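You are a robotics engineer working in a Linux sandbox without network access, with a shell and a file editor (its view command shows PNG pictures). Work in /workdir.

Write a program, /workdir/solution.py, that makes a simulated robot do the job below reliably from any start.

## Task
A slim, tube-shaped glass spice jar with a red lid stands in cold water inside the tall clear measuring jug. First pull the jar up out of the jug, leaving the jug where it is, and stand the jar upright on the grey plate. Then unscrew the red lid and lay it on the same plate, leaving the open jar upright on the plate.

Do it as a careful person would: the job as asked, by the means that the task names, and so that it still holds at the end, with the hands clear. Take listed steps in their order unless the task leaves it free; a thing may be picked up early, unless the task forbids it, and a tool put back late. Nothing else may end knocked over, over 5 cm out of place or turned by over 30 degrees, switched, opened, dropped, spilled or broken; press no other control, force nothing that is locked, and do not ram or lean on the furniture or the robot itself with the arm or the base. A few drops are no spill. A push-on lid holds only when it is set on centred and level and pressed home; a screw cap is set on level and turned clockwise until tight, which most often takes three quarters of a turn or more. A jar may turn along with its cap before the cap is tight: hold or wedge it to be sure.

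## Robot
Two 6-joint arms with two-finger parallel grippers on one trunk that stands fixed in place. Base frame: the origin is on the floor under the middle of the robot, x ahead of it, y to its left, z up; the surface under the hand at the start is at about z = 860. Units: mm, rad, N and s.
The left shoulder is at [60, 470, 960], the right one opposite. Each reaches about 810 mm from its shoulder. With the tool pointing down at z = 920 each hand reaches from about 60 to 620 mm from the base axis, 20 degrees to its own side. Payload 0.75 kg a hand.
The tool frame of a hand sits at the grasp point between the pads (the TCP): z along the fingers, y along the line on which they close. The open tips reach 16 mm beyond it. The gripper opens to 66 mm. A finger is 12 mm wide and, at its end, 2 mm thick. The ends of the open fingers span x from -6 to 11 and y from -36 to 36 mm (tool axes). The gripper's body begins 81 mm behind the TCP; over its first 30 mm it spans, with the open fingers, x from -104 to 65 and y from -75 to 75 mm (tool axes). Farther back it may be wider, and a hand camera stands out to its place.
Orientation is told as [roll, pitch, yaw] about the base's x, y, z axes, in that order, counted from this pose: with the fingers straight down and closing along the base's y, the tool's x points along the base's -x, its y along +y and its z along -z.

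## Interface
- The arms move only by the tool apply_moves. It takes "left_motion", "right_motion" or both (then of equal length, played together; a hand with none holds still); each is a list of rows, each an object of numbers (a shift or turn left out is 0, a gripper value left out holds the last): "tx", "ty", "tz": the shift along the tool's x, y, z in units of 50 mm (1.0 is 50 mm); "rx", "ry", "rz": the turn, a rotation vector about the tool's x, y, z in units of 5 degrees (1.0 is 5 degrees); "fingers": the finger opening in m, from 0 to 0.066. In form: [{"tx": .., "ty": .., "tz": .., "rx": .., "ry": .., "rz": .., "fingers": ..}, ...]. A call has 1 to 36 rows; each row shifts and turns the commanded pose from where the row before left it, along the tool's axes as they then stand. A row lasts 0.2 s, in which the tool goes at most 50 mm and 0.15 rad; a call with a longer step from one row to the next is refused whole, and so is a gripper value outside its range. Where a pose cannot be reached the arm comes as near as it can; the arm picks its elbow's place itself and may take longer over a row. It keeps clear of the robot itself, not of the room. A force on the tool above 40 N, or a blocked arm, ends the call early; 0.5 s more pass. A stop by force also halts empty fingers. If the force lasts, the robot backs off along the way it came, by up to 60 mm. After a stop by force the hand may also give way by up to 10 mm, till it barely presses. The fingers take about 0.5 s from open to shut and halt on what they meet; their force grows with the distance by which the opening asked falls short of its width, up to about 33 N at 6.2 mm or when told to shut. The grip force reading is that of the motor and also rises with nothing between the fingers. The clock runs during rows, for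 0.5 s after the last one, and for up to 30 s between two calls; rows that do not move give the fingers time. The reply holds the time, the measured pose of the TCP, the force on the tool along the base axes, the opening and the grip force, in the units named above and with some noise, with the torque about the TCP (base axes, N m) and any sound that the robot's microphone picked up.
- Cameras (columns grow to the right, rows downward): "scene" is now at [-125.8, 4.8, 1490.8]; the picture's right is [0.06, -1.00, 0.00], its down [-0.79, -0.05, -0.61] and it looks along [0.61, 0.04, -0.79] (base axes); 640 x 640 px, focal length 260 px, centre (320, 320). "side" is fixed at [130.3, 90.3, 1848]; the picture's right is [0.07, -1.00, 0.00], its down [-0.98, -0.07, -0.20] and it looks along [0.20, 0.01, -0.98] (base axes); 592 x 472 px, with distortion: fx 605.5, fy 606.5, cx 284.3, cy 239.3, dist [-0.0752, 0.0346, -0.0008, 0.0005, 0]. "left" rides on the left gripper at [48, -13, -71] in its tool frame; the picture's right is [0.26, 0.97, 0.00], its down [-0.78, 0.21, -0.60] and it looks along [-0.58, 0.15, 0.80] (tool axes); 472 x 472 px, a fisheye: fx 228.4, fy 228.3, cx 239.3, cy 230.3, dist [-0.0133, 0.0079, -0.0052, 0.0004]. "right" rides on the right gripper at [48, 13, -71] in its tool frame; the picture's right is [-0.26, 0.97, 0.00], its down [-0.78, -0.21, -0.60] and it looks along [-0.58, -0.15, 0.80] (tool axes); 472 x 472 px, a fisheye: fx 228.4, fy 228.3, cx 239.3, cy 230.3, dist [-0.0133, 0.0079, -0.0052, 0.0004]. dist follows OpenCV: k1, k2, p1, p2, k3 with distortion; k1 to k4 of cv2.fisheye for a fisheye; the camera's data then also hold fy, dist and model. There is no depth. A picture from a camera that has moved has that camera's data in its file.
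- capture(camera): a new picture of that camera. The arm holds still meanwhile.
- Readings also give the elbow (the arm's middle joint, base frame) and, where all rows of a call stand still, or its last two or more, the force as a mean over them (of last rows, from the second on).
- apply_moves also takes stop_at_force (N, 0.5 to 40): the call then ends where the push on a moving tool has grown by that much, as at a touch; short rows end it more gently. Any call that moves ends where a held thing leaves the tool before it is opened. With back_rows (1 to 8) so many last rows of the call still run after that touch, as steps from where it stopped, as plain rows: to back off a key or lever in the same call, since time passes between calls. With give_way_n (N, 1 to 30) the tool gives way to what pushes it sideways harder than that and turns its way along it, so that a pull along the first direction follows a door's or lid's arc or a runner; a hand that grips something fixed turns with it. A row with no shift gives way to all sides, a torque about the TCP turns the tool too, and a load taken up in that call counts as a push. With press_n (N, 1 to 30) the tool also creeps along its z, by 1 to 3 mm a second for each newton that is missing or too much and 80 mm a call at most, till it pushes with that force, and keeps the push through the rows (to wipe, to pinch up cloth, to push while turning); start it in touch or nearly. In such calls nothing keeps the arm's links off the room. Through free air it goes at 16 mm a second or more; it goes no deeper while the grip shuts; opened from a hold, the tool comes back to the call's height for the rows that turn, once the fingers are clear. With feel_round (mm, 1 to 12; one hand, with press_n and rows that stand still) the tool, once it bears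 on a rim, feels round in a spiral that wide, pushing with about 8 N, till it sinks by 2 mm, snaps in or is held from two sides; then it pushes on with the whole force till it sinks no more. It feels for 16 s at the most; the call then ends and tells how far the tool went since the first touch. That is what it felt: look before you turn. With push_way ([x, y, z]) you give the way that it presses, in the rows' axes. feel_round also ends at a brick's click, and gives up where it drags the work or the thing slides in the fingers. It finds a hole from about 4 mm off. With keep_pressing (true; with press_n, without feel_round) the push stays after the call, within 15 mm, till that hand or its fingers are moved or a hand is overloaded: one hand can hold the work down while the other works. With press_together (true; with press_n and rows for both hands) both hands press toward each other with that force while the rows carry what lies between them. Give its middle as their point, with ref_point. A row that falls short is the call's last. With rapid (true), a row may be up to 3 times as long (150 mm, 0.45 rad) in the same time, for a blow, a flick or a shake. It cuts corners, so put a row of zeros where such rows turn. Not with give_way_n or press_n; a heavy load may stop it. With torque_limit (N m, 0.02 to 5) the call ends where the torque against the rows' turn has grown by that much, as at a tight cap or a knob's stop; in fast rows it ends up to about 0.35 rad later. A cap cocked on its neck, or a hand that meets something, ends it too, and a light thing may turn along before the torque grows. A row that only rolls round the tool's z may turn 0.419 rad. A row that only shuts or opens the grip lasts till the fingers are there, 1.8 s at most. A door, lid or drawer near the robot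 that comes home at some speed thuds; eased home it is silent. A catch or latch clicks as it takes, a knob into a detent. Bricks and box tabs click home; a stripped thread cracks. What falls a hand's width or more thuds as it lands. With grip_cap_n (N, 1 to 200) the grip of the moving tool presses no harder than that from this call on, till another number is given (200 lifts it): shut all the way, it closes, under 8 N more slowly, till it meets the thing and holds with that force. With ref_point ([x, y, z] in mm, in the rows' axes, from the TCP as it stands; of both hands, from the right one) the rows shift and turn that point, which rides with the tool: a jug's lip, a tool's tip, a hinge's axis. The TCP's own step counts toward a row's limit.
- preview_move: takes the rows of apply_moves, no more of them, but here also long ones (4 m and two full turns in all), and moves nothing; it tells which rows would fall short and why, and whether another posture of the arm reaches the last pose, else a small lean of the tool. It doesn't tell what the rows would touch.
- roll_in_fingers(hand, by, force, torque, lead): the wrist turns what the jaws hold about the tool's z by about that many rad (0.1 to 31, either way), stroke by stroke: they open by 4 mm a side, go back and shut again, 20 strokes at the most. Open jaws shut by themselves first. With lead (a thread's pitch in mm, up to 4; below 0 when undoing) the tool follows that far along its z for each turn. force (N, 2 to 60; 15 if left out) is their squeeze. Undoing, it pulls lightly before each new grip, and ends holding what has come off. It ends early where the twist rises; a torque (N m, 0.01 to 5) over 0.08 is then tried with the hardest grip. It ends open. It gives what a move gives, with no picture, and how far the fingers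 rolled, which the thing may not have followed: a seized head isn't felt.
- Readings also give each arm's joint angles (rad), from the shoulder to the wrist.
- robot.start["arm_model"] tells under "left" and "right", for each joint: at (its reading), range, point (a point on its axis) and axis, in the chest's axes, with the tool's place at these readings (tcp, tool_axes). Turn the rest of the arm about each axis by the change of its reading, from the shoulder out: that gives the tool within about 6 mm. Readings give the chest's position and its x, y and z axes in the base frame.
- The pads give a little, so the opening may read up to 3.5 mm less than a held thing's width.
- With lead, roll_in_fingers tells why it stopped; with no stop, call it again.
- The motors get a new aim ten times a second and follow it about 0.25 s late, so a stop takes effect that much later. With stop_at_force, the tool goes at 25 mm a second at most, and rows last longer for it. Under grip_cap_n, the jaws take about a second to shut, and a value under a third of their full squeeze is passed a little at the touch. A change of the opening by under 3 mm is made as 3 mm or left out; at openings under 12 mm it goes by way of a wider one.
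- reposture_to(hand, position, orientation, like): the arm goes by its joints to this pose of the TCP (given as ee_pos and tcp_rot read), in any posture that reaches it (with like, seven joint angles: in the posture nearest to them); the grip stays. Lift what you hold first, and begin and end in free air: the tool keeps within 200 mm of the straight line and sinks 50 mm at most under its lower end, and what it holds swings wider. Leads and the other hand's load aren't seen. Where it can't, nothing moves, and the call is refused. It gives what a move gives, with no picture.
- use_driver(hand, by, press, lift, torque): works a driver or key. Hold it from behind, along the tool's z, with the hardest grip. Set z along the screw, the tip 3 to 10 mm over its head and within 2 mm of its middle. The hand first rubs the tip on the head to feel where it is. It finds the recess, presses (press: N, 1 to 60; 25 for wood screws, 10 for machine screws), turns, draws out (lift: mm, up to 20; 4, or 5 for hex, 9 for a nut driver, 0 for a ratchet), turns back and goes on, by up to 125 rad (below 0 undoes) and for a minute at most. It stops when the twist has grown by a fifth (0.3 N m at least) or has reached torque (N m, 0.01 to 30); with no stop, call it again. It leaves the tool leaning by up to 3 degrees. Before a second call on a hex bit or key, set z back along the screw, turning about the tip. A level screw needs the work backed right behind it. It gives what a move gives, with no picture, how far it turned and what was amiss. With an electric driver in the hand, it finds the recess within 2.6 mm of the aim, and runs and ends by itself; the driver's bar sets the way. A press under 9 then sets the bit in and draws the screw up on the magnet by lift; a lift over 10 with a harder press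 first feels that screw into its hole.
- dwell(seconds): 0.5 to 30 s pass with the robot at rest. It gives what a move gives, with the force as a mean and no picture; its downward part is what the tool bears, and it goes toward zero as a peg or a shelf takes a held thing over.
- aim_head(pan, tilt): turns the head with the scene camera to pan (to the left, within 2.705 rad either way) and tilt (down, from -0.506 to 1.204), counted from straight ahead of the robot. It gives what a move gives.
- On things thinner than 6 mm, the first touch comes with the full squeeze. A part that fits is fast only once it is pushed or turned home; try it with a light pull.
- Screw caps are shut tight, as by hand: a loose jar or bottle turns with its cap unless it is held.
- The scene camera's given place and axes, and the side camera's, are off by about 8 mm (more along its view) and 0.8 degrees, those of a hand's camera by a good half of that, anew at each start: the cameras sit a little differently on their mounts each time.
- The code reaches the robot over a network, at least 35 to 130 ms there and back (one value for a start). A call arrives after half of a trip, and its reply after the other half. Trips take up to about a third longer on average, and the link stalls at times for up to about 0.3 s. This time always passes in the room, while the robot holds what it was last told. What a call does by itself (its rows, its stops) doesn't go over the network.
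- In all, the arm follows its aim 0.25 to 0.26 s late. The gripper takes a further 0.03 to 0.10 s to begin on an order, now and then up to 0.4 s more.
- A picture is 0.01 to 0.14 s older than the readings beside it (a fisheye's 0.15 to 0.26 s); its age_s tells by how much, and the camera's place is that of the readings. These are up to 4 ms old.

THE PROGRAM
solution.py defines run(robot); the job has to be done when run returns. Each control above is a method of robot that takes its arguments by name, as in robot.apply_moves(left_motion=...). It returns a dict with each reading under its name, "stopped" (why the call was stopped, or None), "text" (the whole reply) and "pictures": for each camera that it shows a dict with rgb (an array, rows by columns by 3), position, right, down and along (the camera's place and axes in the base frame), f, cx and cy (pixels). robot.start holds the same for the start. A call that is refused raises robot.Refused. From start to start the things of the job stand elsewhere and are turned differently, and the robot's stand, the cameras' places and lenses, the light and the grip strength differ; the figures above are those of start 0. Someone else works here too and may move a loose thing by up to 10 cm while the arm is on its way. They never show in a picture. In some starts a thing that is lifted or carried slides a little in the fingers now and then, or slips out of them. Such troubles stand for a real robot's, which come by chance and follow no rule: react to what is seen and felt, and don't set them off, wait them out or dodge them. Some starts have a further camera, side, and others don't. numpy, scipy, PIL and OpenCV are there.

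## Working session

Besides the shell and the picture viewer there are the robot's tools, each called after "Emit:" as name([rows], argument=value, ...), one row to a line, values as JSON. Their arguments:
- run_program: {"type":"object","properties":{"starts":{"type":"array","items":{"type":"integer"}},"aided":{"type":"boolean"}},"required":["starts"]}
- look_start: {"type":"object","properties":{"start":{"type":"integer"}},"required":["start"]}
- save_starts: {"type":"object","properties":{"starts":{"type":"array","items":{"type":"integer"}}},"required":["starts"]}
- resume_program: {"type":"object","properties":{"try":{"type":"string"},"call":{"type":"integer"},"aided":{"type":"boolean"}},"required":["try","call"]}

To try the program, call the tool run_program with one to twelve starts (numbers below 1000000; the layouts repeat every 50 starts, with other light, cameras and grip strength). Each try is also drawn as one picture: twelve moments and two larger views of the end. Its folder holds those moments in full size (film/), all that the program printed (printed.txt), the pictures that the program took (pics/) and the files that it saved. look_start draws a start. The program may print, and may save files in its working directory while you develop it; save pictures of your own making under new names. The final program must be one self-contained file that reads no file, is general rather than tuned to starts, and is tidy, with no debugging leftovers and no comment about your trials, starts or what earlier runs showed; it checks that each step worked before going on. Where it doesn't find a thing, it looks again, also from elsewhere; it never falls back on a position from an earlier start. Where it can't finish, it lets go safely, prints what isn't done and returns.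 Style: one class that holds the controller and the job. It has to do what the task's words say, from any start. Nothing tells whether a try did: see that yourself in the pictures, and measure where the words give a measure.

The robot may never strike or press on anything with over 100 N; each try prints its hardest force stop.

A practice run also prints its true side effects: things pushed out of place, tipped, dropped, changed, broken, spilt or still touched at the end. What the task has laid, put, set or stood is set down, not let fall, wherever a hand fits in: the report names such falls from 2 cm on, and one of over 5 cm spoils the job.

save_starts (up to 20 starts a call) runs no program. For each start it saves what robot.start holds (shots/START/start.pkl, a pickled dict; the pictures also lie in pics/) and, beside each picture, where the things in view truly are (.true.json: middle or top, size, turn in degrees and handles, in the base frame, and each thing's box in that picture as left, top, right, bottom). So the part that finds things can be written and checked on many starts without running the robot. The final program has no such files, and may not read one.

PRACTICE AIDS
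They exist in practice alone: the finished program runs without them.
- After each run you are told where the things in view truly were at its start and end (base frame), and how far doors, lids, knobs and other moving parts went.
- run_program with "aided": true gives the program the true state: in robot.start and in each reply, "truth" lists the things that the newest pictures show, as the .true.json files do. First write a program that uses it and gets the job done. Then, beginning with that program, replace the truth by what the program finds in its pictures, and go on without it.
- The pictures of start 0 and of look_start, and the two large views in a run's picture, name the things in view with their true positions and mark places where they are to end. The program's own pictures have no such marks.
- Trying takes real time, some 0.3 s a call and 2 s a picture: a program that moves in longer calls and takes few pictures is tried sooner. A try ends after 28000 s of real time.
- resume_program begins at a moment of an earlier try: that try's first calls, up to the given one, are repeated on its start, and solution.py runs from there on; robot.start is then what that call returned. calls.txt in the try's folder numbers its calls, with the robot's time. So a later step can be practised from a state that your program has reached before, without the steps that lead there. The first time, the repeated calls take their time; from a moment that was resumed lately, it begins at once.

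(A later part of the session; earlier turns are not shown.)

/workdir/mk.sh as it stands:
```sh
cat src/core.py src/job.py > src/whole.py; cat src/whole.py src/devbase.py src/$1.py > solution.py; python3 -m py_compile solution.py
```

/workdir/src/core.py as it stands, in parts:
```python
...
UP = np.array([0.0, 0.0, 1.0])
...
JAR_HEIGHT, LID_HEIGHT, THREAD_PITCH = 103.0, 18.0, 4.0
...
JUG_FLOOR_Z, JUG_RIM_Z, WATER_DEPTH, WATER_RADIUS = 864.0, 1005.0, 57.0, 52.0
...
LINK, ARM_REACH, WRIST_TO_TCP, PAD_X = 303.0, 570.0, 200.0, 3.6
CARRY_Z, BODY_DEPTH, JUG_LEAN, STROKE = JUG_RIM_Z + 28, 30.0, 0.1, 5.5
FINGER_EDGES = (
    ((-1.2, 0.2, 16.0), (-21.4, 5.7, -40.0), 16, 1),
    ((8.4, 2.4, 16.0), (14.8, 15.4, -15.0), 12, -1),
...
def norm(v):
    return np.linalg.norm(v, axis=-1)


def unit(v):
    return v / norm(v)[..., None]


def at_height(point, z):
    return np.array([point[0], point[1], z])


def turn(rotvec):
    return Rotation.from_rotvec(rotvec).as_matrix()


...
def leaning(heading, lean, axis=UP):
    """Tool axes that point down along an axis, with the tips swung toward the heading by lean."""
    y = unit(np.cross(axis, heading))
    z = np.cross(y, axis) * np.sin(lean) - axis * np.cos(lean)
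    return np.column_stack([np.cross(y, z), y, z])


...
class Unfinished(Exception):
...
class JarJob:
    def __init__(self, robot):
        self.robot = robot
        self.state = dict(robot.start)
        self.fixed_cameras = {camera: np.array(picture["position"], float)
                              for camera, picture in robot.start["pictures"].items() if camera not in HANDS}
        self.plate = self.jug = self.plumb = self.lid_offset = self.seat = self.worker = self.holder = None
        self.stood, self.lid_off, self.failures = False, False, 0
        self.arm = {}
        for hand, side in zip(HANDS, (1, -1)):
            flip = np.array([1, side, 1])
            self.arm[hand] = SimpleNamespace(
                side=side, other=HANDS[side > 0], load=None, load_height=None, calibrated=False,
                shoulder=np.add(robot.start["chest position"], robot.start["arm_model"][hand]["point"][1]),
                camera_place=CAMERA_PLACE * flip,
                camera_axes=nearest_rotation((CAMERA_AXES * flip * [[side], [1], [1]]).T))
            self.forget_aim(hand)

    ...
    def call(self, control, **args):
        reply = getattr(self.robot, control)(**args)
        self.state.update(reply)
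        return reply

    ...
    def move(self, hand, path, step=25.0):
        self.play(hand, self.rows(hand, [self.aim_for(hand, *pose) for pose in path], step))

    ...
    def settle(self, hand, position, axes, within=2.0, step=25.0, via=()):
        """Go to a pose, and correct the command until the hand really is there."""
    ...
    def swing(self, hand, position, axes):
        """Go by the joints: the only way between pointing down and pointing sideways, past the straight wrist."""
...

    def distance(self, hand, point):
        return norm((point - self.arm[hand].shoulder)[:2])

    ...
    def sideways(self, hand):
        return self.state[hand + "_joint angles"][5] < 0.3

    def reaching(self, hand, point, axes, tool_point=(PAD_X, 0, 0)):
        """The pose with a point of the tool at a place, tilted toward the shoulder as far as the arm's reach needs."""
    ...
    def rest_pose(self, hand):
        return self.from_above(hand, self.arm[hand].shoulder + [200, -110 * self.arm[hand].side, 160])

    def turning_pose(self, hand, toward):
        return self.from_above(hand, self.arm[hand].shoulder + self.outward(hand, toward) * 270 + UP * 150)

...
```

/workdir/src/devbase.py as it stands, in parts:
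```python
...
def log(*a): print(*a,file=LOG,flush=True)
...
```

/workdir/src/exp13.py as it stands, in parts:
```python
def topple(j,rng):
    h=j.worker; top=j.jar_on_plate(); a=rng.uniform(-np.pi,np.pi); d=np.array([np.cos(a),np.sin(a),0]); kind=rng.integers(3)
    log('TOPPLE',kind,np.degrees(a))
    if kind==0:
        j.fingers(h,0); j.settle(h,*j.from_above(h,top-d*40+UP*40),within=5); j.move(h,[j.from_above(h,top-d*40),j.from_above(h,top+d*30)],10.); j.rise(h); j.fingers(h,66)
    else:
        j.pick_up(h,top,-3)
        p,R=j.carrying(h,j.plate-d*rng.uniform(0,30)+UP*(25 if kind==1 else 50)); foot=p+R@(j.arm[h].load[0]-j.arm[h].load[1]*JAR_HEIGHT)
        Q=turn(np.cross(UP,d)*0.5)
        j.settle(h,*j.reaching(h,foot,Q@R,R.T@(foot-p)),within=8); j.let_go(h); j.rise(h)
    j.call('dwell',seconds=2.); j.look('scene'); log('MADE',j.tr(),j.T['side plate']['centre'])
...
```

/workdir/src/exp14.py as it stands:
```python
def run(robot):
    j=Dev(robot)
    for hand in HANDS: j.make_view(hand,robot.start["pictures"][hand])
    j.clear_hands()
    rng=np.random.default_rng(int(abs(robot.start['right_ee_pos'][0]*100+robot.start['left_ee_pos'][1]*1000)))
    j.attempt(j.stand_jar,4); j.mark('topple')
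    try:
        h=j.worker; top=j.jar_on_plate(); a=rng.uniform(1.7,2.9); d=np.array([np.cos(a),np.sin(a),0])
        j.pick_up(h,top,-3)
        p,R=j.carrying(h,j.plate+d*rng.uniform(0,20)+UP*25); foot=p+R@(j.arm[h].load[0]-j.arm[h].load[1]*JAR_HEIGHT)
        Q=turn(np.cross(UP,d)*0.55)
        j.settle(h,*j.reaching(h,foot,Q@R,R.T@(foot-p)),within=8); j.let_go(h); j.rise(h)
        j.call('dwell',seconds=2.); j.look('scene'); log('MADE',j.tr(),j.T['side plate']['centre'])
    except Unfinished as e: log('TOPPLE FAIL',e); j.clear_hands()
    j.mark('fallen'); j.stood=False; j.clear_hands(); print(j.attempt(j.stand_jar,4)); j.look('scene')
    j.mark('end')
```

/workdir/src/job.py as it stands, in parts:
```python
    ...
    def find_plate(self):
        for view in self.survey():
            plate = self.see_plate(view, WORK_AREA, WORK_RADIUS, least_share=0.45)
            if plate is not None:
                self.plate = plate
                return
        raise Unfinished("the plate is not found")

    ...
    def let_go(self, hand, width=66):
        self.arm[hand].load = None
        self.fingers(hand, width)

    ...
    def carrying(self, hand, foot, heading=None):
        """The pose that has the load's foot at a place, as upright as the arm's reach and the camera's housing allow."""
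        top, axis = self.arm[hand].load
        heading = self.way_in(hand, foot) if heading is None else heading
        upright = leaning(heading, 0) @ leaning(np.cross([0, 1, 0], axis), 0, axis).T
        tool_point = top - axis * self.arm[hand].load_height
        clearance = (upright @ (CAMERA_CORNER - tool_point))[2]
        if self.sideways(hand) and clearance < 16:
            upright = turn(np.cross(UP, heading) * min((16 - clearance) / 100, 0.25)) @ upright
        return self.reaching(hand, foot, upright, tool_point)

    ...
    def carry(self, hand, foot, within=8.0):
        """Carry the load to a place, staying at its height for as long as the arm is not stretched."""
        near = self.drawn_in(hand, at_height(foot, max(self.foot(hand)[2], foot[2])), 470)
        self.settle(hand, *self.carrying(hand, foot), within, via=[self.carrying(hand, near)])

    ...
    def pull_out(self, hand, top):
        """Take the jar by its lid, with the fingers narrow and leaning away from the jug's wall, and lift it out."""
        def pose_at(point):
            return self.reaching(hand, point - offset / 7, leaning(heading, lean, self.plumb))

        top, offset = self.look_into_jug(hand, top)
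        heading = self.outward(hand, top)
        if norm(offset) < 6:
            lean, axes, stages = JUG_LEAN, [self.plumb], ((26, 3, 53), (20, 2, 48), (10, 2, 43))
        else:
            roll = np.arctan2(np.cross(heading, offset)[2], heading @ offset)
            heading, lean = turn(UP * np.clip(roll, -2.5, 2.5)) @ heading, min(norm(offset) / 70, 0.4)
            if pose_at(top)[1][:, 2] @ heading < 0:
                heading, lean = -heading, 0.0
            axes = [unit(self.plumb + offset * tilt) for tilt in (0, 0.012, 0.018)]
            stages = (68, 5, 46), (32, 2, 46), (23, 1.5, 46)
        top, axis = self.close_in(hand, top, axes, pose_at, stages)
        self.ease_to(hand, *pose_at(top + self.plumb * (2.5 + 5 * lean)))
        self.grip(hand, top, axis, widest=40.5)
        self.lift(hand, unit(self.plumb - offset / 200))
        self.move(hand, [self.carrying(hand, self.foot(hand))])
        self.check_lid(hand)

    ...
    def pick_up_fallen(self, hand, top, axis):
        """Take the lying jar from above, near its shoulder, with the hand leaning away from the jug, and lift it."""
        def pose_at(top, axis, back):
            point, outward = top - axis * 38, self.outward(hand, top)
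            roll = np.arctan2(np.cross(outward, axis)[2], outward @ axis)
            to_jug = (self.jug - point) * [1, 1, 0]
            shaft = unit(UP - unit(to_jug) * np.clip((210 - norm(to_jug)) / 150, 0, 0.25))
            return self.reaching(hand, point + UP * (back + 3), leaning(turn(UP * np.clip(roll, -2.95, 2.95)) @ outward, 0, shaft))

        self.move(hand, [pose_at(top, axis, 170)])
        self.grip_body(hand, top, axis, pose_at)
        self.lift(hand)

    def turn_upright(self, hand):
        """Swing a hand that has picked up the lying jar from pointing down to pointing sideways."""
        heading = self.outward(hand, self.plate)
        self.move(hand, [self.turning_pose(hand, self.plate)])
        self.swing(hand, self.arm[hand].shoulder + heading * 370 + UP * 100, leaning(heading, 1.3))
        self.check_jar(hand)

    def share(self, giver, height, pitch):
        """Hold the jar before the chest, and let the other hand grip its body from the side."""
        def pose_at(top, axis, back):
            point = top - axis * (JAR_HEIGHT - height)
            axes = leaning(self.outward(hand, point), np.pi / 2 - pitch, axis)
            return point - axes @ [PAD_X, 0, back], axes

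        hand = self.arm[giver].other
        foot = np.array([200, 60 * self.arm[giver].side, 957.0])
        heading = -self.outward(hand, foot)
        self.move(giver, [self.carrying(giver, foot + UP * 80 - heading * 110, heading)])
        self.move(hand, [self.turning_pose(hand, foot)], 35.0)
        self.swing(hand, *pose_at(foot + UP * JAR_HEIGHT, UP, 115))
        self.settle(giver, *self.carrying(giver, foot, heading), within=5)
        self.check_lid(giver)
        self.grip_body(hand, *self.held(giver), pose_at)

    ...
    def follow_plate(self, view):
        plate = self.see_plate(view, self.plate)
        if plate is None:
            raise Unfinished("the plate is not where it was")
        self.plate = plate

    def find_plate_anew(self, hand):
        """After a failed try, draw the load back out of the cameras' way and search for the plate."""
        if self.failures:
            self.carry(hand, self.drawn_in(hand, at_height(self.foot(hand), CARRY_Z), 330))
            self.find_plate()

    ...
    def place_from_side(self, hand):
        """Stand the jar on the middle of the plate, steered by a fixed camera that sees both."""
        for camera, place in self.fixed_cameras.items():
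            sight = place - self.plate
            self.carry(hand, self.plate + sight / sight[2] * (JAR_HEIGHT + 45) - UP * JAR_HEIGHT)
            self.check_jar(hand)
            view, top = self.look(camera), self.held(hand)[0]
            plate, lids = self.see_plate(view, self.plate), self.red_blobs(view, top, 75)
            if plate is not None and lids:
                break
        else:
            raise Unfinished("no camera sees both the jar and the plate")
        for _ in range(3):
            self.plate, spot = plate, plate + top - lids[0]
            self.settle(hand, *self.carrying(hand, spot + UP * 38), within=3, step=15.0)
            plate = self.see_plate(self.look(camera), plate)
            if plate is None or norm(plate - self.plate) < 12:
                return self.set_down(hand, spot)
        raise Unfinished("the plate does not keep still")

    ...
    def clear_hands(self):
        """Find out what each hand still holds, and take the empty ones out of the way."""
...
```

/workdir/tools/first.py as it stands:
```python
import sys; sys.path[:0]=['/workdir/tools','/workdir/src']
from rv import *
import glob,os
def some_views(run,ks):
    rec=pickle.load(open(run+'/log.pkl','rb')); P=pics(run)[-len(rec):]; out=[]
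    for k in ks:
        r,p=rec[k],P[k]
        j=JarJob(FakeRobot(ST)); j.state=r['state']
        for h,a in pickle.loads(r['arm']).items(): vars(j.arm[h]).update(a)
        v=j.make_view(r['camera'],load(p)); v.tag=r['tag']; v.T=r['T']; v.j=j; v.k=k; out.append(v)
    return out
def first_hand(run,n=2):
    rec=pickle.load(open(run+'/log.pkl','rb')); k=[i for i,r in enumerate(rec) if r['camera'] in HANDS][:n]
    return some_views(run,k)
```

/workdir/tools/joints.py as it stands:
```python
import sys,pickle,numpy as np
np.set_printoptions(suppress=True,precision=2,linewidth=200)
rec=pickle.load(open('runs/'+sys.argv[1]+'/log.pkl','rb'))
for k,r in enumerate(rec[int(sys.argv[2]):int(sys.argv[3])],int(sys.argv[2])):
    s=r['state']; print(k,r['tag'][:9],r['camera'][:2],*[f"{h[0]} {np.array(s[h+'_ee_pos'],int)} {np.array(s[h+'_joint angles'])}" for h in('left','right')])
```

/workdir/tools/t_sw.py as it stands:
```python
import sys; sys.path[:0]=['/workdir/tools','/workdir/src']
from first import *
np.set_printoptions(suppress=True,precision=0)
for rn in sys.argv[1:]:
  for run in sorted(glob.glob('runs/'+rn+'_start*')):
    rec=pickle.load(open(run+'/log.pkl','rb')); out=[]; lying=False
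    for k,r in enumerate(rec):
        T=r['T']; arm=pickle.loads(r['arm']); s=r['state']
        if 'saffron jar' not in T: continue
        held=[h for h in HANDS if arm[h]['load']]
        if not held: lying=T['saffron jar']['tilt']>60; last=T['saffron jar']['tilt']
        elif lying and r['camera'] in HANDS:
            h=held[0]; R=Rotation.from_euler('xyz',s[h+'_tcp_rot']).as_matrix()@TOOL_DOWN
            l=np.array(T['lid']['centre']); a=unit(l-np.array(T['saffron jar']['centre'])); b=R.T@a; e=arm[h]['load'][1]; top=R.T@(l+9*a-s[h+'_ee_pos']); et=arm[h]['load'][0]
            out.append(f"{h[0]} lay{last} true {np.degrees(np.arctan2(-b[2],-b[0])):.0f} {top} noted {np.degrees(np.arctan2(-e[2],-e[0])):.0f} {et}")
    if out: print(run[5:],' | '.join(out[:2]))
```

```bash
cd /workdir && python3 - <<'E'
c=open('src/core.py').read(); j=open('src/job.py').read()
def rep(s,a,b,n=1):
    assert s.count(a)==n,(a,s.count(a)); return s.replace(a,b)
c=rep(c,"self.stood, self.lid_off, self.failures = False, False, 0","self.stood, self.lid_off, self.plate_lost, self.failures = False, False, False, 0")
j=rep(j,'''                self.plate = plate
                return
''','''                self.plate, self.plate_lost = plate, False
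                return
''')
j=rep(j,"if self.sideways(hand) and clearance < 16:","if clearance < 16:")
j=rep(j,'''        """Take the lying jar from above, near its shoulder, with the hand leaning away from the jug, and lift it."""
        def pose_at(top, axis, back):
            point, outward = top - axis * 38, self.outward(hand, top)
            roll = np.arctan2(np.cross(outward, axis)[2], outward @ axis)
            to_jug = (self.jug - point) * [1, 1, 0]
            shaft = unit(UP - unit(to_jug) * np.clip((210 - norm(to_jug)) / 150, 0, 0.25))
            return self.reaching(hand, point + UP * (back + 3), leaning(turn(UP * np.clip(roll, -2.95, 2.95)) @ outward, 0, shaft))
''','''        """Take the lying jar by its middle, with the tips toward its foot and the hand away from the jug, and lift it."""
        def pose_at(top, axis, back):
            point = top - axis * 48
            to_jug = at_height(self.jug - point, 0)
            shaft = unit(UP - unit(to_jug) * np.clip((210 - norm(to_jug)) / 150, 0, 0.25))
            heading = self.rolled(hand, point, axis, 2.85)
            lean = np.clip(shaft @ axis - 0.22, -0.3, 0)
            return self.reaching(hand, point + UP * (back + 3), leaning(heading, lean, shaft))
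''')
j=rep(j,'''            roll = np.arctan2(np.cross(heading, offset)[2], heading @ offset)
            heading, lean = turn(UP * np.clip(roll, -2.5, 2.5)) @ heading, min(norm(offset) / 70, 0.4)
''','''            heading, lean = self.rolled(hand, top, offset, 2.5), min(norm(offset) / 70, 0.4)
''')
j=rep(j,'''        heading = self.outward(hand, top)
        if norm(offset) < 6:
            lean, axes, stages = JUG_LEAN, [self.plumb], ((26, 3, 53), (20, 2, 48), (10, 2, 43))
''','''        if norm(offset) < 6:
            heading, lean = self.outward(hand, top), JUG_LEAN
            axes, stages = [self.plumb], ((26, 3, 53), (20, 2, 48), (10, 2, 43))
''')
c=rep(c,'''    def distance(self, hand, point):''','''    def rolled(self, hand, point, way, limit):
        """The heading nearest to a way that the wrist has over a point when it rolls by no more than a limit."""
        outward = self.outward(hand, point)
        return turn(UP * np.clip(np.arctan2(np.cross(outward, way)[2], outward @ way), -limit, limit)) @ outward

    def distance(self, hand, point):''')
j=rep(j,'''        if plate is None:
            raise Unfinished("the plate is not where it was")
''','''        if plate is None:
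            self.plate_lost = True
            raise Unfinished("the plate is not where it was")
''')
j=rep(j,'''        """After a failed try, draw the load back out of the cameras' way and search for the plate."""
        if self.failures:
''','''        """If the plate was lost from sight, draw the load back out of the cameras' way and search for it."""
        if self.plate_lost:
''')
j=rep(j,'''        else:
            raise Unfinished("no camera sees both the jar and the plate")
''','''        else:
            self.plate_lost = True
            raise Unfinished("no camera sees both the jar and the plate")
''')
open('src/core.py','w').write(c); open('src/job.py','w').write(j)
e=open('src/exp14.py').read()
e=rep(e,"Q=turn(np.cross(UP,d)*0.55)","Q=turn(np.cross(UP,d)*0.5)")
e=rep(e,"log('TOPPLE FAIL',e); j.clear_hands()","log('TOPPLE FAIL',e); j.let_go(h); j.call('dwell',seconds=2.); j.swing(h,*j.rest_pose(h))")
e=rep(e,"j.stood=False; j.clear_hands()","j.stood=False; j.clear_hands()")
open('src/exp14.py','w').write(e)
E
sh mk.sh exp14
```

```text
(no output)
```

Emit:
run_program(starts=[2122,2128,2200,2209,2226,2201,2233,2231], aided=true)

```text
start 2122: the program ran to its end; ended at 214 s after 141 calls; force stops 0; side effects: none; picture: runs/035_start2122/film.png
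truly, at the start (base frame, mm): saffron jar middle [410.0, 150.0, 914.0], turned -90.0 degrees; side plate middle [401.0, -50.0, 870.0], turned -74.0 degrees; lid middle [410.0, 150.0, 958.0], turned -90.0 degrees; measuring jug middle [425.0, 150.0, 932.0], turned 0.0 degrees; pestle middle [600.0, 450.0, 879.0], turned -82.0 degrees; dish of chopped pistachios middle [650.0, 250.0, 875.0], turned -90.0 degrees; utensil drawer middle [513.0, 110.0, 742.0], slid to 0.0 (shut 0.0, open 340.0)
truly, at the end (base frame, mm): saffron jar middle [389.0, -53.0, 916.0], turned 31.0 degrees; side plate middle [401.0, -50.0, 870.0], turned -74.0 degrees; lid middle [389.0, -53.0, 961.0], turned 31.0 degrees; measuring jug middle [425.0, 150.0, 932.0], turned 0.0 degrees; pestle middle [600.0, 450.0, 879.0], turned -82.0 degrees; utensil drawer middle [513.0, 110.0, 742.0], slid to 0.0 (shut 0.0, open 340.0); pinch bowl middle [713.0, 39.0, 881.0], turned -90.0 degrees; mixing bowl middle [750.0, -150.0, 919.0], turned -90.0 degrees
truly, parts that move: utensil drawer slides from 0 (shut) to 340 (open) mm: 0 at the start, 0 to 0 on the way, 0 at the end
True

start 2128: the program ran to its end; ended at 184 s after 126 calls; force stops 0; side effects: none; picture: runs/035_start2128/film.png
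truly, at the start (base frame, mm): saffron jar middle [440.0, 255.0, 914.0], turned -90.0 degrees; side plate middle [404.0, 40.0, 870.0], turned -11.0 degrees; lid middle [440.0, 255.0, 958.0], turned -90.0 degrees; measuring jug middle [455.0, 255.0, 932.0], turned 0.0 degrees; dish of chopped pistachios middle [650.0, 300.0, 875.0], turned -90.0 degrees; pestle middle [630.0, 555.0, 879.0], turned -82.0 degrees; utensil drawer middle [513.0, 160.0, 742.0], slid to 0.0 (shut 0.0, open 340.0)
truly, at the end (base frame, mm): saffron jar middle [400.0, 39.0, 916.0], turned 97.0 degrees; side plate middle [404.0, 40.0, 870.0], turned -11.0 degrees; lid middle [400.0, 39.0, 961.0], turned 97.0 degrees; measuring jug middle [455.0, 255.0, 932.0], turned 0.0 degrees; utensil drawer middle [513.0, 160.0, 742.0], slid to 0.0 (shut 0.0, open 340.0); pinch bowl middle [713.0, 89.0, 881.0], turned -90.0 degrees; dish of chopped pistachios middle [650.0, 300.0, 875.0], turned -90.0 degrees
truly, parts that move: utensil drawer slides from 0 (shut) to 340 (open) mm: 0 at the start, 0 to 0 on the way, 0 at the end
True

start 2200: the program ran to its end; ended at 213 s after 141 calls; force stops 0; side effects: none; picture: runs/035_start2200/film.png
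truly, at the start (base frame, mm): saffron jar middle [381.0, 200.0, 914.0], turned -90.0 degrees; side plate middle [384.0, -5.0, 870.0], turned 97.0 degrees; lid middle [381.0, 200.0, 958.0], turned -90.0 degrees; measuring jug middle [396.0, 200.0, 932.0], turned 0.0 degrees; pestle middle [571.0, 500.0, 879.0], turned -82.0 degrees; dish of chopped pistachios middle [650.0, 300.0, 875.0], turned -90.0 degrees; utensil drawer middle [513.0, 160.0, 742.0], slid to 0.0 (shut 0.0, open 340.0)
truly, at the end (base frame, mm): saffron jar middle [389.0, -15.0, 916.0], turned -25.0 degrees; side plate middle [383.0, -5.0, 870.0], turned 97.0 degrees; lid middle [389.0, -15.0, 961.0], turned -25.0 degrees; measuring jug middle [396.0, 200.0, 932.0], turned 0.0 degrees; pestle middle [571.0, 500.0, 879.0], turned -82.0 degrees; mixing bowl middle [750.0, -100.0, 919.0], turned -90.0 degrees
truly, parts that move: utensil drawer slides from 0 (shut) to 340 (open) mm: 0 at the start, 0 to 0 on the way, 0 at the end
True

start 2209: the program ran to its end; ended at 229 s after 145 calls; force stops 0; side effects: none; picture: runs/035_start2209/film.png
truly, at the start (base frame, mm): saffron jar middle [396.0, 150.0, 914.0], turned -90.0 degrees; side plate middle [456.0, -32.0, 870.0], turned 178.0 degrees; lid middle [396.0, 150.0, 958.0], turned -90.0 degrees; measuring jug middle [411.0, 150.0, 932.0], turned 0.0 degrees; utensil drawer middle [513.0, 110.0, 742.0], slid to 0.0 (shut 0.0, open 340.0)
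truly, at the end (base frame, mm): saffron jar middle [449.0, -27.0, 916.0], turned 64.0 degrees; side plate middle [456.0, -32.0, 870.0], turned 178.0 degrees; lid middle [449.0, -27.0, 961.0], turned 64.0 degrees; measuring jug middle [408.0, 156.0, 932.0], turned -2.0 degrees; mixing bowl middle [750.0, -150.0, 919.0], turned -90.0 degrees; pestle middle [586.0, 450.0, 879.0], turned -82.0 degrees; pinch bowl middle [713.0, 39.0, 881.0], turned -90.0 degrees; utensil drawer middle [513.0, 110.0, 742.0], slid to 0.0 (shut 0.0, open 340.0)
truly, parts that move: utensil drawer slides from 0 (shut) to 340 (open) mm: 0 at the start, 0 to 0 on the way, 0 at the end
True

start 2226: the program ran to its end; ended at 184 s after 121 calls; force stops 0; side effects: none; picture: runs/035_start2226/film.png
truly, at the start (base frame, mm): saffron jar middle [390.0, 243.0, 914.0], turned -90.0 degrees; side plate middle [378.0, 46.0, 870.0], turned -16.0 degrees; lid middle [390.0, 243.0, 958.0], turned -90.0 degrees; measuring jug middle [405.0, 243.0, 932.0], turned 0.0 degrees; spatula middle [630.0, -385.0, 864.0], turned -8.0 degrees; linen drawer middle [463.0, -520.0, 742.0], slid to 0.0 (shut 0.0, open 340.0); teaspoon middle [640.0, -445.0, 867.0], turned -5.0 degrees; dish of chopped pistachios middle [600.0, 300.0, 875.0], turned -90.0 degrees; nankhatai round middle [600.0, -705.0, 873.0], turned 10.0 degrees; utensil drawer middle [463.0, 160.0, 742.0], slid to 0.0 (shut 0.0, open 340.0); pestle middle [580.0, 543.0, 879.0], turned -82.0 degrees; nankhatai round middle [710.0, -705.0, 873.0], turned -172.0 degrees; nankhatai round middle [600.0, -815.0, 873.0], turned 160.0 degrees; ramekin of semolina middle [720.0, 310.0, 883.0], turned -90.0 degrees
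truly, at the end (base frame, mm): saffron jar middle [351.0, 35.0, 916.0], turned 53.0 degrees; side plate middle [378.0, 46.0, 870.0], turned -17.0 degrees; lid middle [351.0, 35.0, 961.0], turned 53.0 degrees; measuring jug middle [405.0, 243.0, 932.0], turned 0.0 degrees; utensil drawer middle [463.0, 160.0, 742.0], slid to 0.0 (shut 0.0, open 340.0); pinch bowl middle [663.0, 89.0, 881.0], turned -90.0 degrees; dish of chopped pistachios middle [600.0, 300.0, 875.0], turned -90.0 degrees; mixing bowl middle [700.0, -100.0, 919.0], turned -90.0 degrees
truly, parts that move: linen drawer slides from 0 (shut) to 340 (open) mm: 0 at the start, 0 to 0 on the way, 0 at the end; utensil drawer slides from 0 (shut) to 340 (open) mm: 0 at the start, 0 to 0 on the way, 0 at the end
True

start 2201: the program ran to its end; ended at 191 s after 125 calls; force stops 0; side effects: saffron jar is still touched; picture: runs/035_start2201/film.png
truly, at the start (base frame, mm): saffron jar middle [440.0, 190.0, 914.0], turned -90.0 degrees; side plate middle [394.0, -65.0, 870.0], turned 68.0 degrees; lid middle [440.0, 190.0, 958.0], turned -90.0 degrees; measuring jug middle [455.0, 190.0, 932.0], turned 0.0 degrees; utensil drawer middle [513.0, 110.0, 742.0], slid to 0.0 (shut 0.0, open 340.0)
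truly, at the end (base frame, mm): saffron jar middle [245.0, 87.0, 1035.0], turned -24.0 degrees; side plate middle [394.0, -65.0, 870.0], turned 68.0 degrees; lid middle [247.0, 74.0, 1077.0], turned -24.0 degrees; measuring jug middle [455.0, 190.0, 932.0], turned 0.0 degrees; utensil drawer middle [513.0, 110.0, 742.0], slid to 0.0 (shut 0.0, open 340.0)
truly, parts that move: utensil drawer slides from 0 (shut) to 340 (open) mm: 0 at the start, 0 to 0 on the way, 0 at the end
Trouble in stand_jar: left hand out of reach, approached as far as the arm can
Trouble in stand_jar: left hand out of reach, approached as far as the arm can
Trouble in stand_jar: left hand out of reach, approached as far as the arm can
Trouble in stand_jar: left hand out of reach, approached as far as the arm can
False

start 2233: the program ran to its end; ended at 258 s after 163 calls; force stops 0; side effects: none; picture: runs/035_start2233/film.png
truly, at the start (base frame, mm): saffron jar middle [440.0, 153.0, 914.0], turned -90.0 degrees; side plate middle [399.0, -61.0, 870.0], turned 133.0 degrees; lid middle [440.0, 153.0, 958.0], turned -90.0 degrees; measuring jug middle [455.0, 153.0, 932.0], turned 0.0 degrees; utensil drawer middle [513.0, 160.0, 742.0], slid to 0.0 (shut 0.0, open 340.0); dish of chopped pistachios middle [650.0, 300.0, 875.0], turned -90.0 degrees
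truly, at the end (base frame, mm): saffron jar middle [382.0, -67.0, 916.0], turned -31.0 degrees; side plate middle [399.0, -61.0, 870.0], turned 133.0 degrees; lid middle [382.0, -67.0, 961.0], turned -31.0 degrees; measuring jug middle [455.0, 153.0, 932.0], turned 0.0 degrees; mixing bowl middle [750.0, -100.0, 919.0], turned -90.0 degrees; pestle middle [630.0, 453.0, 879.0], turned -82.0 degrees
truly, parts that move: utensil drawer slides from 0 (shut) to 340 (open) mm: 0 at the start, 0 to 0 on the way, 0 at the end
Trouble in stand_jar: stopped in row 17 (left hand): the held thing left the tool; the commanded pose is now the measured one
True

start 2231: the program ran to its end; ended at 195 s after 132 calls; force stops 0; side effects: none; picture: runs/035_start2231/film.png
truly, at the start (base frame, mm): saffron jar middle [490.0, 166.0, 914.0], turned -90.0 degrees; side plate middle [455.0, -47.0, 870.0], turned 123.0 degrees; lid middle [490.0, 166.0, 958.0], turned -90.0 degrees; measuring jug middle [505.0, 166.0, 932.0], turned 0.0 degrees; utensil drawer middle [563.0, 160.0, 742.0], slid to 0.0 (shut 0.0, open 340.0); dish of chopped pistachios middle [700.0, 300.0, 875.0], turned -90.0 degrees; pestle middle [680.0, 466.0, 879.0], turned -82.0 degrees
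truly, at the end (base frame, mm): saffron jar middle [454.0, -60.0, 916.0], turned 179.0 degrees; side plate middle [455.0, -47.0, 870.0], turned 123.0 degrees; lid middle [454.0, -60.0, 961.0], turned 179.0 degrees; measuring jug middle [505.0, 166.0, 932.0], turned 0.0 degrees; mixing bowl middle [800.0, -100.0, 919.0], turned -90.0 degrees
truly, parts that move: utensil drawer slides from 0 (shut) to 340 (open) mm: 0 at the start, 0 to 0 on the way, 0 at the end
True
```

```bash
cd /workdir && python3 tools/t_sw.py 035; for s in 2201; do echo "=== $s"; awk '/MARK fallen/{f=1} f' runs/035_start$s/log.txt | grep -v "^     red" | cut -c1-260 | sed -n 1,42p; done; python3 tools/joints.py 035_start2201 22 32
```

```text
035_start2122 l lay82 true 12 [-45.  12.  -6.] noted 12 [-43.   5.  -6.] | l lay82 true 13 [-46.  13.  -6.] noted 12 [-44.   0.  -6.]
035_start2128 l lay77 true 16 [-43.  -8. -13.] noted 12 [-41.  12.  -8.] | l lay77 true 17 [-44.  -6. -12.] noted 4 [-40.   0.  -5.]
035_start2200 l lay83 true 10 [-46.  13.  -6.] noted 12 [-44.  -1.  -9.] | l lay83 true 9 [-45.  15.  -6.] noted 12 [-46.   0.  -5.]
035_start2201 l lay82 true 10 [-41.  -5.  -5.] noted 12 [-43.  -7. -11.]
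035_start2209 l lay77 true 16 [-45.   6. -10.] noted 18 [-41.  -5. -11.] | l lay77 true 16 [-45.   8.  -9.] noted 18 [-41.   0. -11.]
035_start2226 l lay78 true 13 [-43.   6. -14.] noted 12 [-41.  -5.  -9.] | l lay78 true 15 [-42.   9. -19.] noted 10 [-40.   0. -11.]
035_start2233 l lay84 true 12 [-41.   2.  -8.] noted 16 [-42.  -2. -13.] | l lay84 true 13 [-40.  -3. -11.] noted 16 [-42.   0. -13.]
=== 2201
== MARK fallen call 86 t 129.6
   rise right 133.0 [ 370.1  -24.  1049. ] z [  8.3  11.5 -55.5] F [7.3, 10.6, 0.6] T [-0.13, 0.02, -0.02] op 65.7 0.1 lid [329  13 900] t82 y-150 | jar [357 -21 894] t82 y-150
== MARK stand_jar_again call 92 t 139.0
  look #20 scene lid [329  13 900] t82 y-150 | jar [357 -21 894] t82 y-150
     plate scene [401.8 -68.9 873. ] [0.81, 0.0, 0.0, 0.0] true [394.0, -65.0, 870.0]
  look #21 scene lid [329  13 900] t82 y-150 | jar [357 -21 894] t82 y-150
   settle l [ 277.2   49.3 1077. ] [ 0.5 -0.9  1.8] lead [-2.2  0.  -5.9]
  look #22 left lid [329  13 900] t82 y-150 | jar [357 -21 894] t82 y-150
   settle l [347.8 -30.  974.7] [ 1.   1.6 -0.7] lead [-3.2 -1.6 -5.2]
  look #23 left lid [329  13 900] t82 y-150 | jar [357 -21 894] t82 y-150
   settle l [348.7 -20.7 944.4] [-0.8 -0.8  0.1] lead [-2.3 -0.8 -5.3]
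  look #24 left lid [329  13 900] t82 y-150 | jar [357 -21 894] t82 y-150
   ease l [349.  -20.8 900.3] [-2.2  0.9 -1.5] [-0.9 -0.3 -4.4] lead [-0.1 -1.7 -5.3]
   grip left 159.8 [349.1 -21.6 895.9] z [  3.4  -2.9 -57.1] F [-0.9, 1.5, 4.5] T [0.27, 0.22, 0.03] op 41.0 33.2 lid [326   9 900] t82 y-147 | jar [356 -23 894] t82 y-147
   settle l [ 349.3  -21.9 1024.7] [ 3.8 -0.6 -3.4] lead [-3.9 -1.1 -1.8]
  look #25 left lid [ 258  148 1079] t9 y-18 | jar [ 258  155 1035] t9 y-18
   KEY left hand out of reach, approached as far as the arm can row 4 (row 4: the arm can't take that pose from this posture; short by 17.0 mm and 0.035 rad)
UNFINISHED stand_jar Unfinished('left hand out of reach, approached as far as the arm can') play < play < settle < settle < carry < place_from_side < stand_jar < f
== MARK stand_jar_again call 112 t 178.2
   KEY left hand out of reach, approached as far as the arm can row 1 (row 1: the arm can't take that pose from this posture; short by 17.0 mm and 0.035 rad)
UNFINISHED stand_jar Unfinished('left hand out of reach, approached as far as the arm can') play < play < settle < settle < carry < place_from_side < stand_jar < f
== MARK stand_jar_again call 116 t 182.3
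   KEY left hand out of reach, approached as far as the arm can row 1 (row 1: the arm can't take that pose from this posture; short by 18.0 mm and 0.035 rad)
UNFINISHED stand_jar Unfinished('left hand out of reach, approached as far as the arm can') play < play < settle < settle < carry < place_from_side < stand_jar < f
== MARK stand_jar_again call 120 t 186.5
   KEY left hand out of reach, approached as far as the arm can row 1 (row 1: the arm can't take that pose from this posture; short by 16.0 mm and 0.035 rad)
UNFINISHED stand_jar Unfinished('left hand out of reach, approached as far as the arm can') play < play < settle < settle < carry < place_from_side < stand_jar < f
  look #26 scene lid [ 247   74 1077] t16 y-24 | jar [ 245   87 1035] t16 y-24
== MARK end call 125 t 190.8
22 stand_jar le l [ 277   48 1078] [1.09 0.44 0.   0.88 0.   1.81 0.01] r [ 268 -355 1122] [ 0.5  -0.38  0.    1.75  0.    1.78  0.  ]
23 stand_jar le l [348 -28 974] [ 1.07  0.63  0.    0.94 -0.09  1.31 -2.81] r [ 267 -356 1122] [ 0.5  -0.38  0.    1.75  0.    1.78  0.  ]
24 stand_jar le l [347 -21 944] [ 1.05  0.71  0.    0.89 -0.04  1.4  -2.83] r [ 267 -356 1122] [ 0.5  -0.38  0.    1.75  0.    1.78  0.  ]
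25 stand_jar le l [ 258  155 1047] [ 1.01 -0.46  0.    2.54  0.03 -0.2  -0.03] r [ 266 -357 1122] [ 0.5  -0.39  0.    1.75  0.    1.78  0.  ]
26 stand_jar sc l [ 249   87 1045] [ 1.11 -0.27  0.    2.29  0.46 -0.01 -0.46] r [ 266 -357 1123] [ 0.5  -0.39  0.    1.75  0.    1.78 -0.  ]
```

```bash
cd /workdir && python3 - <<'E'
c=open('src/core.py').read(); j=open('src/job.py').read()
def rep(s,a,b,n=1):
    assert s.count(a)==n,(a,s.count(a)); return s.replace(a,b)
c=rep(c,"CARRY_Z, BODY_DEPTH, JUG_LEAN, STROKE = JUG_RIM_Z + 28, 30.0, 0.1, 5.5\n","CARRY_Z, BODY_DEPTH, JUG_LEAN, STROKE = JUG_RIM_Z + 28, 30.0, 0.1, 5.5\nBEFORE_CHEST = np.array([200.0, 0.0, 957.0])\n")
j=rep(j,'''        heading = self.outward(hand, self.plate)
        self.move(hand, [self.turning_pose(hand, self.plate)])
        self.swing(hand, self.arm[hand].shoulder + heading * 370 + UP * 100, leaning(heading, 1.3))
''','''        heading = self.outward(hand, BEFORE_CHEST)
        self.move(hand, [self.turning_pose(hand, BEFORE_CHEST)])
        self.swing(hand, BEFORE_CHEST - heading * 70 + UP * 60, leaning(heading, 1.35))
''')
j=rep(j,"foot = np.array([200, 60 * self.arm[giver].side, 957.0])","foot = BEFORE_CHEST + [0, 60 * self.arm[giver].side, 0]")
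j=rep(j,'''            self.carry(hand, self.plate + sight / sight[2] * (JAR_HEIGHT + 45) - UP * JAR_HEIGHT)
''','''            self.settle(hand, *self.carrying(hand, self.plate + sight / sight[2] * (JAR_HEIGHT + 45) - UP * JAR_HEIGHT), within=8)
''')
open('src/core.py','w').write(c); open('src/job.py','w').write(j)
e=open('src/exp14.py').read()
e=rep(e,"a=rng.uniform(1.7,2.9)","a=rng.uniform(1.7,2.9) if j.plate[1]>-70 else rng.uniform(-3.1,3.1)")
open('src/exp14.py','w').write(e)
E
sh mk.sh exp14
```

```text
(no output)
```

Emit:
run_program(starts=[2201,2309,2300,2326,2325,2317,2339,2315,2306,2321], aided=true)

```text
start 2201: the program ran to its end; ended at 213 s after 139 calls; force stops 0; side effects: none; picture: runs/036_start2201/film.png
truly, at the start (base frame, mm): saffron jar middle [440.0, 190.0, 914.0], turned -90.0 degrees; side plate middle [394.0, -65.0, 870.0], turned 68.0 degrees; lid middle [440.0, 190.0, 958.0], turned -90.0 degrees; measuring jug middle [455.0, 190.0, 932.0], turned 0.0 degrees; utensil drawer middle [513.0, 110.0, 742.0], slid to 0.0 (shut 0.0, open 340.0)
truly, at the end (base frame, mm): saffron jar middle [406.0, -66.0, 916.0], turned -16.0 degrees; side plate middle [392.0, -62.0, 870.0], turned 67.0 degrees; lid middle [406.0, -66.0, 961.0], turned -16.0 degrees; measuring jug middle [455.0, 190.0, 932.0], turned 0.0 degrees; mixing bowl middle [750.0, -150.0, 919.0], turned -90.0 degrees; pinch bowl middle [713.0, 39.0, 881.0], turned -90.0 degrees; utensil drawer middle [513.0, 110.0, 742.0], slid to 0.0 (shut 0.0, open 340.0)
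truly, parts that move: utensil drawer slides from 0 (shut) to 340 (open) mm: 0 at the start, 0 to 0 on the way, 0 at the end
True

start 2309: the program ran to its end; ended at 203 s after 135 calls; force stops 0; side effects: none; picture: runs/036_start2309/film.png
truly, at the start (base frame, mm): saffron jar middle [396.0, 150.0, 914.0], turned -90.0 degrees; side plate middle [456.0, -32.0, 870.0], turned 178.0 degrees; lid middle [396.0, 150.0, 958.0], turned -90.0 degrees; measuring jug middle [411.0, 150.0, 932.0], turned 0.0 degrees; pestle middle [586.0, 450.0, 879.0], turned -82.0 degrees; dish of chopped pistachios middle [650.0, 250.0, 875.0], turned -90.0 degrees; utensil drawer middle [513.0, 110.0, 742.0], slid to 0.0 (shut 0.0, open 340.0)
truly, at the end (base frame, mm): saffron jar middle [443.0, -35.0, 916.0], turned -176.0 degrees; side plate middle [456.0, -32.0, 870.0], turned 178.0 degrees; lid middle [443.0, -35.0, 961.0], turned -176.0 degrees; measuring jug middle [411.0, 150.0, 932.0], turned 0.0 degrees; mixing bowl middle [750.0, -150.0, 919.0], turned -90.0 degrees; pestle middle [586.0, 450.0, 879.0], turned -82.0 degrees; pinch bowl middle [713.0, 39.0, 881.0], turned -90.0 degrees; utensil drawer middle [513.0, 110.0, 742.0], slid to 0.0 (shut 0.0, open 340.0)
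truly, parts that move: utensil drawer slides from 0 (shut) to 340 (open) mm: 0 at the start, 0 to 0 on the way, 0 at the end
True

start 2300: the program ran to its end; ended at 286 s after 186 calls; force stops 0; side effects: measuring jug was pushed out of place; picture: runs/036_start2300/film.png
truly, at the start (base frame, mm): saffron jar middle [381.0, 200.0, 914.0], turned -90.0 degrees; side plate middle [384.0, -5.0, 870.0], turned 97.0 degrees; lid middle [381.0, 200.0, 958.0], turned -90.0 degrees; measuring jug middle [396.0, 200.0, 932.0], turned 0.0 degrees; pestle middle [571.0, 500.0, 879.0], turned -82.0 degrees; dish of chopped pistachios middle [650.0, 300.0, 875.0], turned -90.0 degrees; utensil drawer middle [513.0, 160.0, 742.0], slid to 0.0 (shut 0.0, open 340.0)
truly, at the end (base frame, mm): saffron jar middle [395.0, -14.0, 916.0], turned 157.0 degrees; side plate middle [383.0, -7.0, 870.0], turned 97.0 degrees; lid middle [395.0, -14.0, 961.0], turned 157.0 degrees; measuring jug middle [381.0, 239.0, 932.0], turned -33.0 degrees; pestle middle [571.0, 500.0, 879.0], turned -82.0 degrees
truly, parts that move: utensil drawer slides from 0 (shut) to 340 (open) mm: 0 at the start, 0 to 0 on the way, 0 at the end
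Trouble in stand_jar: the lid is not seen over the plate's floor
True

start 2326: the program ran to its end; ended at 212 s after 150 calls; force stops 0; side effects: none; picture: runs/036_start2326/film.png
truly, at the start (base frame, mm): saffron jar middle [390.0, 243.0, 914.0], turned -90.0 degrees; side plate middle [378.0, 46.0, 870.0], turned -16.0 degrees; lid middle [390.0, 243.0, 958.0], turned -90.0 degrees; measuring jug middle [405.0, 243.0, 932.0], turned 0.0 degrees; spatula middle [630.0, -385.0, 864.0], turned -8.0 degrees; linen drawer middle [463.0, -520.0, 742.0], slid to 0.0 (shut 0.0, open 340.0); teaspoon middle [640.0, -445.0, 867.0], turned -5.0 degrees; nankhatai round middle [600.0, -705.0, 873.0], turned 10.0 degrees; nankhatai round middle [710.0, -705.0, 873.0], turned -172.0 degrees; nankhatai round middle [600.0, -815.0, 873.0], turned 160.0 degrees; dish of chopped pistachios middle [600.0, 300.0, 875.0], turned -90.0 degrees; pestle middle [580.0, 543.0, 879.0], turned -82.0 degrees
truly, at the end (base frame, mm): saffron jar middle [367.0, 54.0, 916.0], turned 73.0 degrees; side plate middle [379.0, 46.0, 870.0], turned -16.0 degrees; lid middle [367.0, 54.0, 961.0], turned 73.0 degrees; measuring jug middle [405.0, 243.0, 932.0], turned 0.0 degrees; utensil drawer middle [463.0, 160.0, 742.0], slid to 0.0 (shut 0.0, open 340.0); pinch bowl middle [663.0, 89.0, 881.0], turned -90.0 degrees; dish of chopped pistachios middle [600.0, 300.0, 875.0], turned -90.0 degrees; mixing bowl middle [700.0, -100.0, 919.0], turned -90.0 degrees; fluted ramekin middle [737.0, 120.0, 879.0], turned -90.0 degrees
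truly, parts that move: linen drawer slides from 0 (shut) to 340 (open) mm: 0 at the start, 0 to 0 on the way, 0 at the end; utensil drawer slides from 0 (shut) to 340 (open) mm: 0 at the start, 0 to 0 on the way, 0 at the end
Trouble in stand_jar: stopped in row 6 (left hand): the held thing left the tool; the commanded pose is now the measured one
True

start 2325: the program ran to its end; ended at 211 s after 146 calls; force stops 0; side effects: none; picture: runs/036_start2325/film.png
truly, at the start (base frame, mm): saffron jar middle [431.0, 150.0, 914.0], turned -90.0 degrees; side plate middle [463.0, -55.0, 870.0], turned -5.0 degrees; lid middle [431.0, 150.0, 958.0], turned -90.0 degrees; measuring jug middle [446.0, 150.0, 932.0], turned 0.0 degrees; dish of chopped pistachios middle [700.0, 250.0, 875.0], turned -90.0 degrees; pestle middle [621.0, 450.0, 879.0], turned -82.0 degrees; utensil drawer middle [563.0, 110.0, 742.0], slid to 0.0 (shut 0.0, open 340.0)
truly, at the end (base frame, mm): saffron jar middle [463.0, -59.0, 916.0], turned 63.0 degrees; side plate middle [455.0, -61.0, 870.0], turned -3.0 degrees; lid middle [463.0, -59.0, 961.0], turned 63.0 degrees; measuring jug middle [446.0, 150.0, 932.0], turned 0.0 degrees; mixing bowl middle [800.0, -150.0, 919.0], turned -90.0 degrees; utensil drawer middle [563.0, 110.0, 742.0], slid to 0.0 (shut 0.0, open 340.0); pinch bowl middle [763.0, 39.0, 881.0], turned -90.0 degrees; pestle middle [621.0, 450.0, 879.0], turned -82.0 degrees
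truly, parts that move: utensil drawer slides from 0 (shut) to 340 (open) mm: 0 at the start, 0 to 0 on the way, 0 at the end
True

start 2317: the program ran to its end; ended at 237 s after 157 calls; force stops 0; side effects: none; picture: runs/036_start2317/film.png
truly, at the start (base frame, mm): saffron jar middle [490.0, 250.0, 914.0], turned -90.0 degrees; side plate middle [457.0, -13.0, 870.0], turned -44.0 degrees; lid middle [490.0, 250.0, 958.0], turned -90.0 degrees; measuring jug middle [505.0, 250.0, 932.0], turned 0.0 degrees; pestle middle [680.0, 550.0, 879.0], turned -82.0 degrees; dish of chopped pistachios middle [700.0, 300.0, 875.0], turned -90.0 degrees; utensil drawer middle [563.0, 160.0, 742.0], slid to 0.0 (shut 0.0, open 340.0)
truly, at the end (base frame, mm): saffron jar middle [458.0, -25.0, 916.0], turned -35.0 degrees; side plate middle [456.0, -14.0, 870.0], turned -44.0 degrees; lid middle [458.0, -25.0, 961.0], turned -35.0 degrees; measuring jug middle [505.0, 250.0, 932.0], turned 0.0 degrees
truly, parts that move: utensil drawer slides from 0 (shut) to 340 (open) mm: 0 at the start, 0 to 0 on the way, 0 at the end
Trouble in stand_jar: the plate does not keep still
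True

start 2339: the program ran to its end; ended at 214 s after 155 calls; force stops 0; side effects: none; picture: runs/036_start2339/film.png
truly, at the start (base frame, mm): saffron jar middle [440.0, 44.0, 914.0], turned -90.0 degrees; side plate middle [402.0, -346.0, 870.0], turned 10.0 degrees; lid middle [440.0, 44.0, 958.0], turned -90.0 degrees; measuring jug middle [455.0, 44.0, 932.0], turned 0.0 degrees; utensil drawer middle [513.0, 60.0, 742.0], slid to 0.0 (shut 0.0, open 340.0); dish of chopped pistachios middle [650.0, 200.0, 875.0], turned -90.0 degrees
truly, at the end (base frame, mm): saffron jar middle [401.0, -340.0, 916.0], turned 150.0 degrees; side plate middle [395.0, -348.0, 870.0], turned 10.0 degrees; lid middle [401.0, -340.0, 961.0], turned 150.0 degrees; spatula middle [680.0, -485.0, 864.0], turned -8.0 degrees; measuring jug middle [455.0, 44.0, 932.0], turned 0.0 degrees; mixing bowl middle [750.0, -200.0, 919.0], turned -90.0 degrees; teaspoon middle [690.0, -545.0, 867.0], turned -5.0 degrees; pestle middle [630.0, 344.0, 879.0], turned -82.0 degrees; linen drawer middle [513.0, -620.0, 742.0], slid to 0.0 (shut 0.0, open 340.0)
truly, parts that move: utensil drawer slides from 0 (shut) to 340 (open) mm: 0 at the start, 0 to 0 on the way, 0 at the end; linen drawer slides from 0 (shut) to 340 (open) mm: 0 at the start, 0 to 0 on the way, 0 at the end
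True

start 2315: the program ran to its end; ended at 267 s after 155 calls; force stops 0; side effects: saffron jar tipped; picture: runs/036_start2315/film.png
truly, at the start (base frame, mm): saffron jar middle [438.0, 100.0, 914.0], turned -90.0 degrees; side plate middle [461.0, -244.0, 870.0], turned -3.0 degrees; lid middle [438.0, 100.0, 958.0], turned -90.0 degrees; measuring jug middle [453.0, 100.0, 932.0], turned 0.0 degrees
truly, at the end (base frame, mm): saffron jar middle [379.0, -262.0, 898.0], turned 156.0 degrees; side plate middle [461.0, -244.0, 870.0], turned -3.0 degrees; lid middle [344.0, -287.0, 909.0], turned 156.0 degrees; measuring jug middle [454.0, 100.0, 932.0], turned 1.0 degrees; pestle middle [628.0, 400.0, 879.0], turned -82.0 degrees
truly, parts that move: utensil drawer slides from 0 (shut) to 340 (open) mm: 0 at the start, 0 to 0 on the way, 0 at the end; linen drawer slides from 0 (shut) to 340 (open) mm: 0 at the start, 0 to 0 on the way, 0 at the end
Trouble in stand_jar: right hand out of reach, approached as far as the arm can
Trouble in stand_jar: right hand out of reach, approached as far as the arm can
Trouble in stand_jar: right hand out of reach, approached as far as the arm can
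Trouble in stand_jar: right hand out of reach, approached as far as the arm can
False

start 2306: the program ran to its end; ended at 196 s after 132 calls; force stops 0; side effects: none; picture: runs/036_start2306/film.png
truly, at the start (base frame, mm): saffron jar middle [490.0, 117.0, 914.0], turned -90.0 degrees; side plate middle [449.0, -134.0, 870.0], turned 14.0 degrees; lid middle [490.0, 117.0, 958.0], turned -90.0 degrees; measuring jug middle [505.0, 117.0, 932.0], turned 0.0 degrees; dish of chopped pistachios middle [700.0, 250.0, 875.0], turned -90.0 degrees; utensil drawer middle [563.0, 110.0, 742.0], slid to 0.0 (shut 0.0, open 340.0); pestle middle [680.0, 417.0, 879.0], turned -82.0 degrees
truly, at the end (base frame, mm): saffron jar middle [447.0, -139.0, 916.0], turned 167.0 degrees; side plate middle [449.0, -134.0, 870.0], turned 14.0 degrees; lid middle [447.0, -139.0, 961.0], turned 167.0 degrees; measuring jug middle [505.0, 117.0, 932.0], turned 0.0 degrees; mixing bowl middle [800.0, -150.0, 919.0], turned -90.0 degrees; pinch bowl middle [763.0, 39.0, 881.0], turned -90.0 degrees
truly, parts that move: utensil drawer slides from 0 (shut) to 340 (open) mm: 0 at the start, 0 to 0 on the way, 0 at the end
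True

start 2321: the program ran to its end; ended at 201 s after 136 calls; force stops 0; side effects: none; picture: runs/036_start2321/film.png
truly, at the start (base frame, mm): saffron jar middle [390.0, 82.0, 914.0], turned -90.0 degrees; side plate middle [328.0, -228.0, 870.0], turned 75.0 degrees; lid middle [390.0, 82.0, 958.0], turned -90.0 degrees; measuring jug middle [405.0, 82.0, 932.0], turned 0.0 degrees; utensil drawer middle [463.0, 110.0, 742.0], slid to 0.0 (shut 0.0, open 340.0); dish of chopped pistachios middle [600.0, 250.0, 875.0], turned -90.0 degrees; pinch bowl middle [663.0, 39.0, 881.0], turned -90.0 degrees
truly, at the end (base frame, mm): saffron jar middle [335.0, -226.0, 916.0], turned -27.0 degrees; side plate middle [329.0, -229.0, 870.0], turned 74.0 degrees; lid middle [335.0, -226.0, 961.0], turned -27.0 degrees; measuring jug middle [405.0, 82.0, 932.0], turned 0.0 degrees; pestle middle [580.0, 382.0, 879.0], turned -82.0 degrees; mixing bowl middle [700.0, -150.0, 919.0], turned -90.0 degrees; spatula middle [630.0, -435.0, 864.0], turned -8.0 degrees; dish of chopped pistachios middle [600.0, 250.0, 875.0], turned -90.0 degrees
truly, parts that move: utensil drawer slides from 0 (shut) to 340 (open) mm: 0 at the start, 0 to 0 on the way, 0 at the end; linen drawer slides from 0 (shut) to 340 (open) mm: 0 at the start, 0 to 0 on the way, 0 at the end
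True
```

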